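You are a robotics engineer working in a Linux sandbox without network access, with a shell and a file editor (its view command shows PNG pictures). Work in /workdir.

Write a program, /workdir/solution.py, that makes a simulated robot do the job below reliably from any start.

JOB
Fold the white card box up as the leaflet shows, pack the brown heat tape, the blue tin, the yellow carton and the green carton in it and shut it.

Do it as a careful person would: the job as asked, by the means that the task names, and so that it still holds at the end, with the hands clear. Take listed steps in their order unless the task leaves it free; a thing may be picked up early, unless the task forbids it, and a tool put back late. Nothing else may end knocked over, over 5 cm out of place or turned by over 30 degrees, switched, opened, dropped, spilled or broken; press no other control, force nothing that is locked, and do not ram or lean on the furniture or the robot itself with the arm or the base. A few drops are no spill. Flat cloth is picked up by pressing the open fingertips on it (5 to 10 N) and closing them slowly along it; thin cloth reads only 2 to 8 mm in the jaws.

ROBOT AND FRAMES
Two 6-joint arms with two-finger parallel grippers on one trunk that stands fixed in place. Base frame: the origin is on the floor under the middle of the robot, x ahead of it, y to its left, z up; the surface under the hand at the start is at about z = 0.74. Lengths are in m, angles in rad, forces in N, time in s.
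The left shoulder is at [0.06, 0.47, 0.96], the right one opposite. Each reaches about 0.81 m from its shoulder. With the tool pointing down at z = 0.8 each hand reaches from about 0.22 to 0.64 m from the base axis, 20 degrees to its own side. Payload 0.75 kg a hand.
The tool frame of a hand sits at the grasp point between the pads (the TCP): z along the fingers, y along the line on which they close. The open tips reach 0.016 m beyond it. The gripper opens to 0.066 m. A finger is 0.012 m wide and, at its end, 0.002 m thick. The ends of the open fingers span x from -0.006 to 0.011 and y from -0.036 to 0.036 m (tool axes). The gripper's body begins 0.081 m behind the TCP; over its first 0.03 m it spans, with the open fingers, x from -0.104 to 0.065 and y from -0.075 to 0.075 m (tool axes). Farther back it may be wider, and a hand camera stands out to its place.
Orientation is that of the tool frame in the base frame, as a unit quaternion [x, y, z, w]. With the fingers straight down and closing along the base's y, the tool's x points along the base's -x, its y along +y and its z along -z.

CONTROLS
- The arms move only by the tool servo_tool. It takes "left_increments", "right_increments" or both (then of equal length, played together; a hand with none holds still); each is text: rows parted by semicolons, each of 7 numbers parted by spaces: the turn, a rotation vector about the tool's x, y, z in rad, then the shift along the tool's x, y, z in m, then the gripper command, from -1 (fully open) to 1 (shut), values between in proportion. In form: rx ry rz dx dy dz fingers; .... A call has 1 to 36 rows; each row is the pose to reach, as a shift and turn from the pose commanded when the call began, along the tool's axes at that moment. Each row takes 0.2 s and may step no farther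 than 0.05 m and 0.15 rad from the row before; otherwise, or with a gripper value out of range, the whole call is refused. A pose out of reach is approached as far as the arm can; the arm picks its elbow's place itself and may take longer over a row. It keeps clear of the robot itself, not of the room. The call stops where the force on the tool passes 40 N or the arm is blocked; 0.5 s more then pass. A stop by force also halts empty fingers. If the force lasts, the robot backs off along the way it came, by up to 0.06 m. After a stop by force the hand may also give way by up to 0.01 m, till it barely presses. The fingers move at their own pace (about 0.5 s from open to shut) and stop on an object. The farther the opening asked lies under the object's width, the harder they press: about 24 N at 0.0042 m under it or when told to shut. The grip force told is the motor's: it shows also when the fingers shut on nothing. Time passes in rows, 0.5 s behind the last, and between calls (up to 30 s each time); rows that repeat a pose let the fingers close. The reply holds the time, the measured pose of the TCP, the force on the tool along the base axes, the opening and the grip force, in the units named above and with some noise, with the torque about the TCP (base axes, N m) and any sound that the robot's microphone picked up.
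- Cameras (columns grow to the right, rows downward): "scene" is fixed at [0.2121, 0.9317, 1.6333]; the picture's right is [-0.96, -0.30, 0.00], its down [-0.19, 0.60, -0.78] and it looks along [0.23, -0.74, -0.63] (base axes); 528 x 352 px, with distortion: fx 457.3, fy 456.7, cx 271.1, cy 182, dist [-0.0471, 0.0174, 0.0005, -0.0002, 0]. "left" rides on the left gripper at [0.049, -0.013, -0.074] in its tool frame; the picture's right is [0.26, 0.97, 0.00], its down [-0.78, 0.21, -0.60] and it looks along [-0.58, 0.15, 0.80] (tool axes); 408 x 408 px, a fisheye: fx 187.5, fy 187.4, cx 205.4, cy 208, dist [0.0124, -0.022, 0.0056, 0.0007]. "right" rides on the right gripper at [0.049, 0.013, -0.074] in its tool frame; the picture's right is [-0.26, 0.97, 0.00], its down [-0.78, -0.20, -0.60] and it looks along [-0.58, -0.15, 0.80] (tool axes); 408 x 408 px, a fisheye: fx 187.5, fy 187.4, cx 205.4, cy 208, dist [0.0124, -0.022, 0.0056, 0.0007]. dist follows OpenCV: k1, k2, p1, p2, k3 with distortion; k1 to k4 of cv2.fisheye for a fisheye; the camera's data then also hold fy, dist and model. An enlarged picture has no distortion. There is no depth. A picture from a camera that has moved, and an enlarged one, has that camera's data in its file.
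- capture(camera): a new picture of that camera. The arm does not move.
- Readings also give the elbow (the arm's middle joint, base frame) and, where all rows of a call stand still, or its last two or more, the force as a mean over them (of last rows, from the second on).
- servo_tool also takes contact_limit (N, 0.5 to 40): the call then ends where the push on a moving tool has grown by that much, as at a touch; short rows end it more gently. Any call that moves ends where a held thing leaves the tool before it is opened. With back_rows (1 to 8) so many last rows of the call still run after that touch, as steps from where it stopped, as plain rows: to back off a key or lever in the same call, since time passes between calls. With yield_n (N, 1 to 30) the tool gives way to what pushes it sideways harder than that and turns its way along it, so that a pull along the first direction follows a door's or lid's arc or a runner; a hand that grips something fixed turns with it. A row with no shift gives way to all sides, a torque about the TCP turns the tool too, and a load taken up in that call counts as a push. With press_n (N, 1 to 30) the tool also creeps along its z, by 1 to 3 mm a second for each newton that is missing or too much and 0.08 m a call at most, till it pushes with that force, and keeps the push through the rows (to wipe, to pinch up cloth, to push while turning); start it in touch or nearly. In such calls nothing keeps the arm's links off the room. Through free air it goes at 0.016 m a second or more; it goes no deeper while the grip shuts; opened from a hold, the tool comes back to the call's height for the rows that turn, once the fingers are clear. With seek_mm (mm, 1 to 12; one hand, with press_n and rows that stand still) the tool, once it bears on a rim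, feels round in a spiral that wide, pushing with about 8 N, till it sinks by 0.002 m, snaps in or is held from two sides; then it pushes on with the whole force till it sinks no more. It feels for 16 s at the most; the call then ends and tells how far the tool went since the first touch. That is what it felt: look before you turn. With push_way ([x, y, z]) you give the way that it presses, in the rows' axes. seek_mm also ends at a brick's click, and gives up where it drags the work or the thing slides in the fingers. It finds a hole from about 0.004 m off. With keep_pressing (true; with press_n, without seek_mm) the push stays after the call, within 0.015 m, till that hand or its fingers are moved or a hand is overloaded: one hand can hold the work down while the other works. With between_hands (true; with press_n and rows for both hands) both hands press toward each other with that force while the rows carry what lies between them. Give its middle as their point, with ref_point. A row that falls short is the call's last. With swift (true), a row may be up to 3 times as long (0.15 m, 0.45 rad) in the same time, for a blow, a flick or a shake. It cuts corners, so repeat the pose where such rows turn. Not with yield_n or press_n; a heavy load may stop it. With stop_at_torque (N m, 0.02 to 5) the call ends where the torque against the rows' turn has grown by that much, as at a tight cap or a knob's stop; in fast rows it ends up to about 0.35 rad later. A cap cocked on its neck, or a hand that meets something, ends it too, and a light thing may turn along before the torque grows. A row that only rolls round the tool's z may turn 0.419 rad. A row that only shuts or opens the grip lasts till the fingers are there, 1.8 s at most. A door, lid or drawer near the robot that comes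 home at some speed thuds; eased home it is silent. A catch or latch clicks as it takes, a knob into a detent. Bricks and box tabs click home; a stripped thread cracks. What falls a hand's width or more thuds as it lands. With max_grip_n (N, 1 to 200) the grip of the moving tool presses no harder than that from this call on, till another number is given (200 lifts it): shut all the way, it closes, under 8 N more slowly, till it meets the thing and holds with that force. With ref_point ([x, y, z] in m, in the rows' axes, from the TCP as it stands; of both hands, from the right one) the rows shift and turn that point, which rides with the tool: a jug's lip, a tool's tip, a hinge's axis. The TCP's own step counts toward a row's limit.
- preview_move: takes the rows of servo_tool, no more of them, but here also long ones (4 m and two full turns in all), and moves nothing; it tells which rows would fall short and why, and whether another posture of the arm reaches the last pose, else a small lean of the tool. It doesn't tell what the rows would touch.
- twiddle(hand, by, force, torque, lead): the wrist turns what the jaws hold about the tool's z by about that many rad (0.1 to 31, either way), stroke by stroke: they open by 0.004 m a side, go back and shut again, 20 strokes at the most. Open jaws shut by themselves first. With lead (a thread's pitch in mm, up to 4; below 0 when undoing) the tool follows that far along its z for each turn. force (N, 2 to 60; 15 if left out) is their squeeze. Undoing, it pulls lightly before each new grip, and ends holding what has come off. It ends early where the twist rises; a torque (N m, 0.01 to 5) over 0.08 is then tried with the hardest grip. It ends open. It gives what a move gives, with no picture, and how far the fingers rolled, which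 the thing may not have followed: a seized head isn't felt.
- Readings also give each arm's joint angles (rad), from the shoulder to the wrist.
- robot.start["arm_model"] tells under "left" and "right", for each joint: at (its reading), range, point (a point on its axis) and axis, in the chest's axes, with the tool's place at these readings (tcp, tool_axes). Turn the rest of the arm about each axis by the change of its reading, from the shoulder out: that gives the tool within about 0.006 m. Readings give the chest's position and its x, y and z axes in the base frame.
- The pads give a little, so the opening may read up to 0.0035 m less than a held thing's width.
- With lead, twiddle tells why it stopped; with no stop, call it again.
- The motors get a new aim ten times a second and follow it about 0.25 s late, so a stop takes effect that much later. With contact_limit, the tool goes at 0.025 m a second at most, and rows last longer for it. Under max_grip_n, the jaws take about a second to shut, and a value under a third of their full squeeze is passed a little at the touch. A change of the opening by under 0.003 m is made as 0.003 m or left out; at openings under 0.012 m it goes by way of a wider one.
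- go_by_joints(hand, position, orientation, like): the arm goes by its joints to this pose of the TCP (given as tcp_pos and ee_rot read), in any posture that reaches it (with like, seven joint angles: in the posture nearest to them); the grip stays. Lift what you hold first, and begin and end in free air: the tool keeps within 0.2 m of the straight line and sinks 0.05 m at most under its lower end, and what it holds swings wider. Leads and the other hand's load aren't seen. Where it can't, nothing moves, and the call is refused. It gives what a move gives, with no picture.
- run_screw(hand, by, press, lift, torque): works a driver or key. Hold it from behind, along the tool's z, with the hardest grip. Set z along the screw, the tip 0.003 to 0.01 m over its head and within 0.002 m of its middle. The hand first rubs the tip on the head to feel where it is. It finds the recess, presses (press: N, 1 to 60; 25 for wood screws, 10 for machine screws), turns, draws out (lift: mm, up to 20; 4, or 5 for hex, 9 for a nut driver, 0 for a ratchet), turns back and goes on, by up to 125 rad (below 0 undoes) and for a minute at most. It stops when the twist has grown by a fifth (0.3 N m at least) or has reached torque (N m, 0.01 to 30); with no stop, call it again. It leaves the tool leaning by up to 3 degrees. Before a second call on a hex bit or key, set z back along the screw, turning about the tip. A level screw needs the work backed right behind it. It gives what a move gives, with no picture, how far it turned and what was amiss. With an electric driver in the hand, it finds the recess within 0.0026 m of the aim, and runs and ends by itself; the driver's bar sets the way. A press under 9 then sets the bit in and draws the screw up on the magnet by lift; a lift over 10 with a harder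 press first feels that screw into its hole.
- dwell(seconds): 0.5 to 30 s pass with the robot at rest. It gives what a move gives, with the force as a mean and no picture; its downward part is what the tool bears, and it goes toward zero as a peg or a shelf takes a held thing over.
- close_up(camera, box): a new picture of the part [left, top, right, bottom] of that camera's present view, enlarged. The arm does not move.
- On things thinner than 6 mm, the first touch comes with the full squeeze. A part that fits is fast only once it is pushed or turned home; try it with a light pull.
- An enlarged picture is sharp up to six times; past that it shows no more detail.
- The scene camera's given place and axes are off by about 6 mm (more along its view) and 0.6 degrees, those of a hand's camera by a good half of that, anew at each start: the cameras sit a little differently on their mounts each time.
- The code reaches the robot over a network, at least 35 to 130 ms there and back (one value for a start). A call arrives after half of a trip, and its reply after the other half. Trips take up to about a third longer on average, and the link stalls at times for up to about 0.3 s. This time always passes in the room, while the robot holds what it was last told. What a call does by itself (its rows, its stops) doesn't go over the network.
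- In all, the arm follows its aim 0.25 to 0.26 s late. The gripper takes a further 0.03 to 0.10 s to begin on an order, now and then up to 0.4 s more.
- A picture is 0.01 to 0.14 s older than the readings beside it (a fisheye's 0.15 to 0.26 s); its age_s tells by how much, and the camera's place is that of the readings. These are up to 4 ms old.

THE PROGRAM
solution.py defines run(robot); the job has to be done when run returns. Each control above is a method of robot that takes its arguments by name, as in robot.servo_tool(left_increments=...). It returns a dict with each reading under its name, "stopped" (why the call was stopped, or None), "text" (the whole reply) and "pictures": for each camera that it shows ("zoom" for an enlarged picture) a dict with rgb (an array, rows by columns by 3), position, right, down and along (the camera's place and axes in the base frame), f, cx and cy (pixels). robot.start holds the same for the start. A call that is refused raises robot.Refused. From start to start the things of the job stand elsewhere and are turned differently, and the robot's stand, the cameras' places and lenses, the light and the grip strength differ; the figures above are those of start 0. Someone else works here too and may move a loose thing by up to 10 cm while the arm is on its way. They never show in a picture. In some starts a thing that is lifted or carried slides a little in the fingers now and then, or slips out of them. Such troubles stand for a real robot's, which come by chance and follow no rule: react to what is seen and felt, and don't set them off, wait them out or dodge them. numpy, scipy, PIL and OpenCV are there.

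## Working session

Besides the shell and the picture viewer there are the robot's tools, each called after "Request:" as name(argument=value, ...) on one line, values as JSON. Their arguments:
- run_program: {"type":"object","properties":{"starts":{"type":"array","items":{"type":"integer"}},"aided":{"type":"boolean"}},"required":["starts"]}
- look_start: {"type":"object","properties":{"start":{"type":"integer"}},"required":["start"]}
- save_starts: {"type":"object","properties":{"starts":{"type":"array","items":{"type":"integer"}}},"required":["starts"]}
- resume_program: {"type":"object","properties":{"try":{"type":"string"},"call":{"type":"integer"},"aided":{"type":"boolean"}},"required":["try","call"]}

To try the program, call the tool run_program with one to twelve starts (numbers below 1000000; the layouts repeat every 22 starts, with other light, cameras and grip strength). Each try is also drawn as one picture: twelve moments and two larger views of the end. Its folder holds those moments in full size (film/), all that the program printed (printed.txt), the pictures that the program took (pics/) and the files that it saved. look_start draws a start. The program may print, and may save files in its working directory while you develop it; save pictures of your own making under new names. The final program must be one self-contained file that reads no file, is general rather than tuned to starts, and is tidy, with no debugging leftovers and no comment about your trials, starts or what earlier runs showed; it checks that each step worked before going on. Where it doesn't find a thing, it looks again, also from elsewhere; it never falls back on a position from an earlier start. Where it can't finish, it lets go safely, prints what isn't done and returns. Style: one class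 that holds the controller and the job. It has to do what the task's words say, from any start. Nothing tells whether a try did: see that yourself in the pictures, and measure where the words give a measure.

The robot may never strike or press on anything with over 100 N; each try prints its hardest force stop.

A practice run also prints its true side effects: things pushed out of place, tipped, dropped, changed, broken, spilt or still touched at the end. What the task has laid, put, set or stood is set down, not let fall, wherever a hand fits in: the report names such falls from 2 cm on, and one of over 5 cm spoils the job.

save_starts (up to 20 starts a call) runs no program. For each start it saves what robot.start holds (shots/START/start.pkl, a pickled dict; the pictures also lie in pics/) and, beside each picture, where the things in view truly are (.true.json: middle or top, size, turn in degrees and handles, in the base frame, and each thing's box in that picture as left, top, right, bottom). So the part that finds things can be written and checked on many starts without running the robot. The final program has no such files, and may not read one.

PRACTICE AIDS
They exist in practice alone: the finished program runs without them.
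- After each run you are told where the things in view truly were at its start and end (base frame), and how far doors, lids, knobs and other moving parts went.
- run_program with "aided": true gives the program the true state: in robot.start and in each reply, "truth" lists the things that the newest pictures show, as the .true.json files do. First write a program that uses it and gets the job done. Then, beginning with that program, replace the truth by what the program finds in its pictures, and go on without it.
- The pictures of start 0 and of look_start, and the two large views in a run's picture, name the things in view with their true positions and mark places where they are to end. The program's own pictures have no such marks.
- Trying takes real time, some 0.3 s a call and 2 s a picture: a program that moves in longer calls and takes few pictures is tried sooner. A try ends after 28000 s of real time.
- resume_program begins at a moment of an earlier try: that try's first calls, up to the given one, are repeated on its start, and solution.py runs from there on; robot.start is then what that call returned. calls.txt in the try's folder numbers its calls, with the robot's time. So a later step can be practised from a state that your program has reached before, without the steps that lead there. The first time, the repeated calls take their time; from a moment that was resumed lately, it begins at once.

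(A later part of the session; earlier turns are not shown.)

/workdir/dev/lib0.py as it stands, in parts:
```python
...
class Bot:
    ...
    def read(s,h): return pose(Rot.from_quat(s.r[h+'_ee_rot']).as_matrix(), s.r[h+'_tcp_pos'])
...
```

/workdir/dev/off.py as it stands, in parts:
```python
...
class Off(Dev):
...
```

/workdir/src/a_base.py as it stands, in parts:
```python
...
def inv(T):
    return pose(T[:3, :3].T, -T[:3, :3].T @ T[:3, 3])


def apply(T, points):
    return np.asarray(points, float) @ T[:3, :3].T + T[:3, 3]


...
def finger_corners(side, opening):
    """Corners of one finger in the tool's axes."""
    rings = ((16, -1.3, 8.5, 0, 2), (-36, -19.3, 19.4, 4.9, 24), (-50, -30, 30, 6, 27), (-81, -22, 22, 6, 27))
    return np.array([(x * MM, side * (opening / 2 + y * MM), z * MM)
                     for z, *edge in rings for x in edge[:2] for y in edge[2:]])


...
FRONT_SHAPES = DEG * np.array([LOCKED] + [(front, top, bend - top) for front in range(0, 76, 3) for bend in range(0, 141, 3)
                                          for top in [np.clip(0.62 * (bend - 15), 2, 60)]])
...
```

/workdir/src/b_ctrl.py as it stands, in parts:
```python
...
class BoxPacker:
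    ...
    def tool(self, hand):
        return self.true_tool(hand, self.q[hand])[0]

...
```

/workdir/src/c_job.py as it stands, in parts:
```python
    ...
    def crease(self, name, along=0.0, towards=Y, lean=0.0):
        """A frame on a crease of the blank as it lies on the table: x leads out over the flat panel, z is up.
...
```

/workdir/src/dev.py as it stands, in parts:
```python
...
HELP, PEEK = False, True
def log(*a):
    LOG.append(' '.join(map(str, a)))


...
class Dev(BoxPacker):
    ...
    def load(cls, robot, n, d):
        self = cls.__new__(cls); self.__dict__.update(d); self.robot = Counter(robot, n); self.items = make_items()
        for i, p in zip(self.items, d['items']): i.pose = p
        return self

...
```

```bash
cd /workdir
cat > dev/t29.py <<'EOF'
"""lever strokes from snaps"""
exec(open('/workdir/dev/off.py').read())
import zlib
want=sys.argv[2:]
rows={}
for d in sorted(glob.glob('/workdir/runs/%s*'%sys.argv[1])):
    S=pickle.loads(zlib.decompress(open(d+'/snaps.z','rb').read()))[0]
    L=open(d+'/log.txt').read().split('\n'); cnt={}; true={}
    for k,l in enumerate(L):
        m=re.search(r'#(\d+) squeezed (\S+) (\w)',l)
        if not m: continue
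        n,name,h=int(m[1]),m[2],{'l':'left','r':'right'}[m[3]]
        c=re.search(r' stroke .*','\n'.join(L[k+1:k+5]))
        if not c: continue
        for nm,v in re.findall(r'\| (%s) (?:\S+/T|~)?(-?\d+)'%('top|inner' if name=='top' else re.escape(name)),c[0]): true[nm]=int(v)
        res=true.get(name,0)+(true.get('inner',0) if name=='top' else 0)
        cnt[name]=cnt.get(name,0)+1
        if cnt[name]>3 or want and name not in want: continue
        s='s%-2s #%-3d'%(d.split('start')[1],n)
        for i in (n-2,n-1,n,n+1):
            j=Off.load(SimpleNamespace(start=None,Refused=None),*pickle.loads(S[i]))
            cr=j.crease(name,towards=Y if 'side' in name else -Y if 'wing' in name else -X)
            t=[apply(inv(cr.frame)@j.tool(h),finger_corners(f,j.opening[h])[:4]) for f in (cr.inner,cr.outer)]
            W={'s':37,'w':29.3,'f':29.3,'t':41.8}[name[0]]
            if i==n-2: s+=' hover x%+.1f z%.0f |'%(t[1][:,0].min()*1000-W-4,t[1][:,2].min()*1000-12)
            elif i<=n: s+=' x%+.1f z %+.1f %+.1f w%.1f %2.0fN Fz%2.0f |'%(t[1][:,0].min()*1000-W,t[0][:,2].min()*1000-1.4,t[1][:,2].min()*1000+1.4,j.opening[h]*1000-W-10,j.reply[h+'_grip_force'],j.reply[h+'_force'][2])
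            else: s+=' top %2.0fN Fz%2.0f z%+.1f'%(j.reply[h+'_grip_force'],j.reply[h+'_force'][2],t[0][:,2].min()*1000-1.4)
        rows.setdefault(name,[]).append(s+' -> %d'%res)
for n,v in rows.items(): print(n); print('\n'.join(v))
EOF
python3 dev/t29.py 071
```

```text
side-
s0  #73  hover x-0.5 z-0 | x+4.3 z -0.8 -1.1 w-0.2  0N Fz23 | x+1.3 z -1.2 -0.9 w-5.4  9N Fz24 | top 10N Fz26 z-1.5 -> 14
s10 #53  hover x-1.3 z1 | x-1.8 z -0.2 -0.9 w-0.8  0N Fz20 | x-1.9 z -0.4 -0.5 w-3.0  9N Fz21 | top 10N Fz23 z-1.0 -> 15
s13 #65  hover x+1.5 z-0 | x+6.1 z -0.3 -0.7 w0.2  1N Fz26 | x+4.9 z -0.7 -0.5 w-3.3  4N Fz28 | top  6N Fz26 z-1.4 -> 13
s18 #72  hover x+3.8 z5 | x+6.6 z -1.3 -1.2 w-0.8  1N Fz16 | x+0.2 z -1.4 -0.6 w-8.4  3N Fz14 | top  0N Fz18 z-1.8 -> 0
s18 #78  hover x+3.9 z4 | x+7.1 z -1.0 -1.0 w0.5  0N Fz17 | x-0.1 z -1.4 -0.8 w-7.7  4N Fz15 | top  0N Fz17 z-1.7 -> 0
s18 #84  hover x+4.2 z5 | x+6.3 z -1.3 -1.3 w0.5  0N Fz14 | x+0.1 z -1.2 -0.7 w-7.1  9N Fz15 | top  8N Fz19 z-1.8 -> 10
s2  #53  hover x-2.5 z3 | x-4.3 z +2.2 +1.4 w-1.6  0N Fz19 | x-4.2 z +1.3 +1.4 w-7.5  1N Fz21 | top  0N Fz18 z-1.6 -> 0
s2  #59  hover x-2.2 z3 | x-4.2 z +2.1 +1.3 w-0.8  0N Fz19 | x-4.6 z +0.8 +1.2 w-9.5  1N Fz20 | top  0N Fz18 z-1.7 -> 0
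s2  #65  hover x-2.0 z4 | x-3.3 z +2.2 +1.4 w-0.5  0N Fz20 | x-3.5 z +0.8 +1.2 w-8.9  1N Fz20 | top  0N Fz20 z-1.9 -> 0
s3  #73  hover x+0.9 z3 | x+1.6 z -0.4 -0.9 w-0.2  0N Fz16 | x+0.8 z -1.1 -1.0 w-4.2  9N Fz16 | top  9N Fz22 z-1.8 -> 15
s5  #45  hover x+1.3 z1 | x+0.9 z -0.6 -1.2 w-1.6  0N Fz18 | x+0.3 z -1.3 -1.1 w-6.7  7N Fz18 | top  0N Fz20 z-1.9 -> 0
s5  #51  hover x+2.2 z2 | x+1.4 z -0.5 -1.2 w-0.9  0N Fz17 | x+0.3 z -1.4 -1.0 w-7.6  3N Fz18 | top  5N Fz24 z-2.0 -> 14
s8  #53  hover x-0.8 z1 | x-2.8 z +1.0 -0.0 w-1.1  0N Fz19 | x-3.1 z -0.2 -0.1 w-7.2  0N Fz21 | top  0N Fz24 z-0.5 -> 0
s8  #59  hover x-1.7 z1 | x-2.5 z +0.8 -0.0 w-0.3  0N Fz20 | x-2.6 z -0.3 -0.2 w-6.2  8N Fz20 | top 10N Fz24 z-0.5 -> 12
side+
s0  #100 hover x-0.9 z-5 | x+2.0 z -1.2 -1.2 w-1.0  0N Fz20 | x+0.7 z -1.0 -0.6 w-3.5 12N Fz11 | top 10N Fz19 z-1.2 -> 13
s10 #92  hover x+1.1 z2 | x+1.0 z +1.5 +1.1 w-0.8  0N Fz22 | x-0.2 z +1.2 +1.6 w-6.8  8N Fz10 | top  0N Fz18 z+0.1 -> 5
s10 #98  hover x-1.4 z2 | x-0.6 z +1.0 +0.6 w-1.2  0N Fz20 | x-2.9 z +0.4 +0.8 w-5.6 10N Fz 9 | top  6N Fz14 z-0.1 -> 15
s13 #92  hover x-1.7 z-2 | x-0.8 z -1.0 -1.2 w-1.0  0N Fz21 | x-1.5 z -1.2 -0.7 w-2.9  9N Fz 8 | top  0N Fz17 z-0.8 -> 0
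s13 #98  hover x+1.7 z2 | x+0.8 z -0.7 -1.1 w-0.2  0N Fz20 | x-1.0 z -1.1 -0.9 w-3.7  8N Fz 7 | top 10N Fz16 z-0.8 -> 14
s18 #123 hover x-5.2 z1 | x-4.9 z +2.2 +1.3 w-1.5  0N Fz21 | x-6.9 z +1.1 +1.5 w-9.0  1N Fz 8 | top  0N Fz15 z-0.8 -> 0
s18 #129 hover x-7.8 z-1 | x-5.3 z +2.3 +1.4 w-1.1  0N Fz20 | x-8.3 z +1.1 +1.4 w-9.0  2N Fz 8 | top  0N Fz14 z-1.0 -> 0
s18 #152 hover x-2.6 z-0 | x-0.9 z -0.5 -1.1 w-1.5  0N Fz20 | x-2.7 z -1.4 -1.0 w-7.1  8N Fz 8 | top  0N Fz16 z-1.1 -> 6
s2  #191 hover x+1.5 z2 | x+0.2 z -0.9 -1.5 w-0.8  0N Fz19 | x-2.8 z -1.5 -1.3 w-7.0  5N Fz 9 | top  0N Fz16 z-1.4 -> 2
s2  #197 hover x-0.8 z0 | x+0.5 z -0.5 -1.2 w0.0  0N Fz17 | x-3.3 z -1.2 -0.9 w-7.8  6N Fz 8 | top  0N Fz16 z-1.3 -> 2
s2  #203 hover x+1.3 z3 | x-0.2 z -0.8 -1.5 w-0.8  0N Fz19 | x-3.9 z -1.3 -1.2 w-8.4  4N Fz 8 | top  0N Fz15 z-1.3 -> 4
s3  #100 hover x-3.6 z1 | x-2.1 z +1.8 +1.6 w-1.1  0N Fz20 | x-4.8 z +0.9 +1.5 w-8.6  2N Fz 9 | top  0N Fz16 z-0.8 -> 0
s3  #106 hover x-2.0 z4 | x-2.3 z +2.0 +1.5 w-0.5  0N Fz21 | x-5.1 z +1.0 +1.6 w-8.9  1N Fz 7 | top  0N Fz14 z-0.5 -> 0
s3  #137 hover x-0.9 z4 | x-0.5 z -0.3 -0.8 w-0.8  0N Fz16 | x-2.9 z -0.9 -0.6 w-6.1  8N Fz 6 | top  7N Fz14 z-0.5 -> 11
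s5  #78  hover x-2.7 z2 | x-4.5 z -1.1 -1.6 w-1.3  0N Fz18 | x-6.4 z -1.5 -1.4 w-6.3  6N Fz 8 | top  0N Fz16 z-1.6 -> 2
s5  #84  hover x-4.5 z-1 | x-3.8 z -1.1 -1.5 w-0.7  0N Fz20 | x-6.6 z -1.5 -1.3 w-7.6  5N Fz 9 | top  0N Fz16 z-1.7 -> 4
s5  #90  hover x-3.7 z1 | x-1.9 z +0.9 +0.8 w-0.9  0N Fz21 | x-4.1 z +0.7 +1.5 w-8.8  2N Fz 8 | top  0N Fz15 z-1.6 -> 1
s8  #101 hover x+1.4 z6 | x-0.1 z +2.0 +1.7 w-0.4  0N Fz19 | x-2.9 z +1.3 +2.1 w-8.4  2N Fz 8 | top  0N Fz16 z-0.6 -> 0
s8  #107 hover x+0.3 z6 | x-1.2 z +2.2 +1.9 w-0.4  0N Fz21 | x-4.0 z +1.5 +2.2 w-8.9  2N Fz 7 | top  0N Fz16 z-0.6 -> 0
s8  #113 hover x+0.7 z6 | x-1.3 z +0.0 -0.6 w0.0  0N Fz19 | x-3.6 z -0.5 -0.3 w-5.7  7N Fz 6 | top  0N Fz15 z-0.6 -> 0
top
s0  #213 hover x-0.3 z-1 | x-0.5 z -0.8 -1.5 w-0.4  0N Fz22 | x-0.6 z -1.4 -1.2 w-4.1 12N Fz24 | top  9N Fz29 z-1.6 -> 19
s10 #221 hover x-4.2 z3 | x-2.0 z -0.2 -0.9 w-0.8  0N Fz19 | x-2.6 z -0.8 -0.8 w-4.6  9N Fz20 | top  8N Fz26 z-0.6 -> 17
s13 #199 hover x+0.4 z-4 | x+5.2 z -0.5 -1.2 w0.5  1N Fz31 | x+0.6 z -1.2 -0.8 w-6.9  9N Fz28 | top  9N Fz28 z-1.3 -> 14
s18 #281 hover x-1.7 z1 | x-1.2 z -0.2 -1.4 w-0.3  0N Fz20 | x-1.3 z -1.3 -1.4 w-7.2  6N Fz22 | top  8N Fz25 z-1.9 -> 15
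s2  #466 hover x-0.5 z3 | x-2.0 z +2.9 +1.6 w0.3  0N Fz18 | x-2.2 z +1.2 +1.2 w-8.1  1N Fz20 | top  0N Fz19 z-1.6 -> 0
s2  #472 hover x-0.9 z3 | x-1.0 z +2.3 +1.2 w-1.1  0N Fz19 | x-1.0 z +0.9 +1.1 w-9.5  1N Fz21 | top  0N Fz22 z-1.6 -> 0
s2  #478 hover x-0.7 z3 | x-1.1 z +2.8 +1.5 w-0.6  0N Fz20 | x-1.2 z +1.4 +1.4 w-9.2  1N Fz22 | top  0N Fz21 z-1.6 -> 0
s3  #248 hover x-1.4 z4 | x-0.7 z +2.6 +1.8 w-1.1  0N Fz19 | x-0.8 z +1.1 +1.7 w-9.0  1N Fz21 | top  0N Fz19 z-1.1 -> 0
s3  #254 hover x-0.5 z4 | x+2.0 z -0.7 -1.0 w0.0  0N Fz17 | x+1.8 z -1.1 -1.0 w-2.0  8N Fz19 | top  8N Fz24 z-1.4 -> 11
s3  #304 hover x+1.2 z3 | x+3.4 z -0.4 -1.1 w-0.3  0N Fz16 | x+1.5 z -1.1 -1.0 w-7.3  4N Fz17 | top  7N Fz23 z-1.6 -> 17
s5  #343 hover x-4.5 z2 | x-4.9 z +2.2 +0.8 w0.2  0N Fz18 | x-4.9 z +0.5 +1.0 w-9.1  1N Fz23 | top  0N Fz22 z-1.7 -> 0
s5  #349 hover x-6.2 z3 | x-5.9 z +2.0 +1.0 w-1.4  0N Fz19 | x-6.0 z +0.5 +0.8 w-9.0  1N Fz22 | top  0N Fz21 z-1.7 -> 0
s5  #372 hover x-2.1 z1 | x-1.6 z -1.0 -1.9 w-1.6  0N Fz18 | x-1.9 z -1.8 -1.8 w-7.3  5N Fz19 | top  6N Fz24 z-2.2 -> 16
s8  #276 hover x-0.5 z5 | x+1.8 z -0.1 -0.9 w0.0  0N Fz17 | x+1.1 z -0.7 -0.8 w-4.4  9N Fz17 | top 10N Fz25 z-0.8 -> 16
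s8  #311 hover x+0.9 z3 | x+1.4 z +0.1 -0.7 w-1.2  0N Fz17 | x-0.5 z -0.6 -0.7 w-7.3  5N Fz17 | top  6N Fz24 z-0.8 -> 24
s8  #334 hover x+1.9 z5 | x+4.3 z -0.0 -0.9 w1.0  0N Fz16 | x+0.6 z -0.9 -0.7 w-8.9  0N Fz17 | top  6N Fz20 z-0.8 -> 21
wing-
s0  #276 hover x+0.3 z1 | x-0.7 z -0.2 -0.1 w-0.2  0N Fz16 | x-1.1 z -0.3 +0.2 w-1.7 11N Fz19 | top  9N Fz24 z-1.4 -> 19
s13 #257 hover x+0.2 z4 | x-1.8 z +1.6 +1.2 w-0.7  0N Fz17 | x-2.5 z +0.5 +1.2 w-9.3  1N Fz21 | top  0N Fz18 z-2.0 -> 0
s13 #263 hover x-1.1 z3 | x-2.9 z +1.9 +1.3 w-0.7  0N Fz18 | x-3.1 z +0.5 +1.1 w-9.3  1N Fz20 | top  0N Fz20 z-2.1 -> 0
s13 #269 hover x-1.1 z1 | x-1.5 z -0.8 -1.3 w-0.3  0N Fz17 | x-1.8 z -1.4 -1.2 w-3.8  8N Fz17 | top  9N Fz21 z-2.1 -> 17
s18 #348 hover x-2.8 z3 | x-1.6 z -0.4 -0.5 w0.0  0N Fz18 | x-2.1 z -0.7 -0.4 w-2.3  9N Fz18 | top  0N Fz22 z-1.4 -> 0
s18 #354 hover x-2.4 z3 | x-1.8 z -0.2 -0.4 w-0.4  0N Fz17 | x-2.3 z -0.7 -0.4 w-3.0  9N Fz19 | top  0N Fz21 z-1.4 -> 0
s18 #360 hover x-2.2 z3 | x-1.2 z -0.6 -0.7 w-0.7  0N Fz16 | x-2.0 z -0.8 -0.3 w-3.3  9N Fz19 | top  0N Fz20 z-1.6 -> 0
wing+
s0  #302 hover x+0.8 z2 | x-1.9 z -0.5 -0.4 w-1.5  0N Fz19 | x-2.7 z -0.6 -0.4 w-3.4  9N Fz 8 | top  0N Fz19 z-0.5 -> 10
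s13 #295 hover x+0.7 z6 | x-1.5 z +0.4 +0.9 w-0.7  1N Fz17 | x-4.7 z +0.2 +1.3 w-8.1  2N Fz 8 | top  0N Fz17 z-1.4 -> 0
s13 #301 hover x+1.0 z7 | x-2.9 z -1.3 -1.2 w-0.3  0N Fz16 | x-3.6 z -1.3 -0.8 w-1.5 10N Fz 6 | top  0N Fz16 z-1.6 -> 0
s13 #307 hover x-0.2 z3 | x-1.7 z -1.5 -1.5 w0.5  0N Fz20 | x-2.5 z -1.5 -1.0 w-1.1  9N Fz 7 | top  0N Fz19 z-1.5 -> 10
flap
s0  #328 hover x-1.6 z1 | x-1.2 z -0.0 -0.2 w-1.7  0N Fz19 | x-1.9 z -0.4 -0.2 w-3.2 12N Fz20 | top 11N Fz25 z-0.8 -> 18
s13 #333 hover x-4.8 z4 | x-4.3 z +1.4 +1.4 w-1.9  0N Fz19 | x-4.8 z +0.1 +1.0 w-8.9  0N Fz21 | top  0N Fz22 z-1.7 -> 2
s13 #339 hover x-4.5 z4 | x-2.9 z -1.2 -1.2 w-0.3  0N Fz16 | x-6.3 z -1.4 -0.9 w-5.4 13N Fz17 | top  9N Fz23 z-1.6 -> 19
```

```bash
cd /workdir && wc -l src/*.py
```

```text
   438 src/a_base.py
   483 src/b_ctrl.py
   834 src/c_job.py
   147 src/dev.py
  1902 total
```

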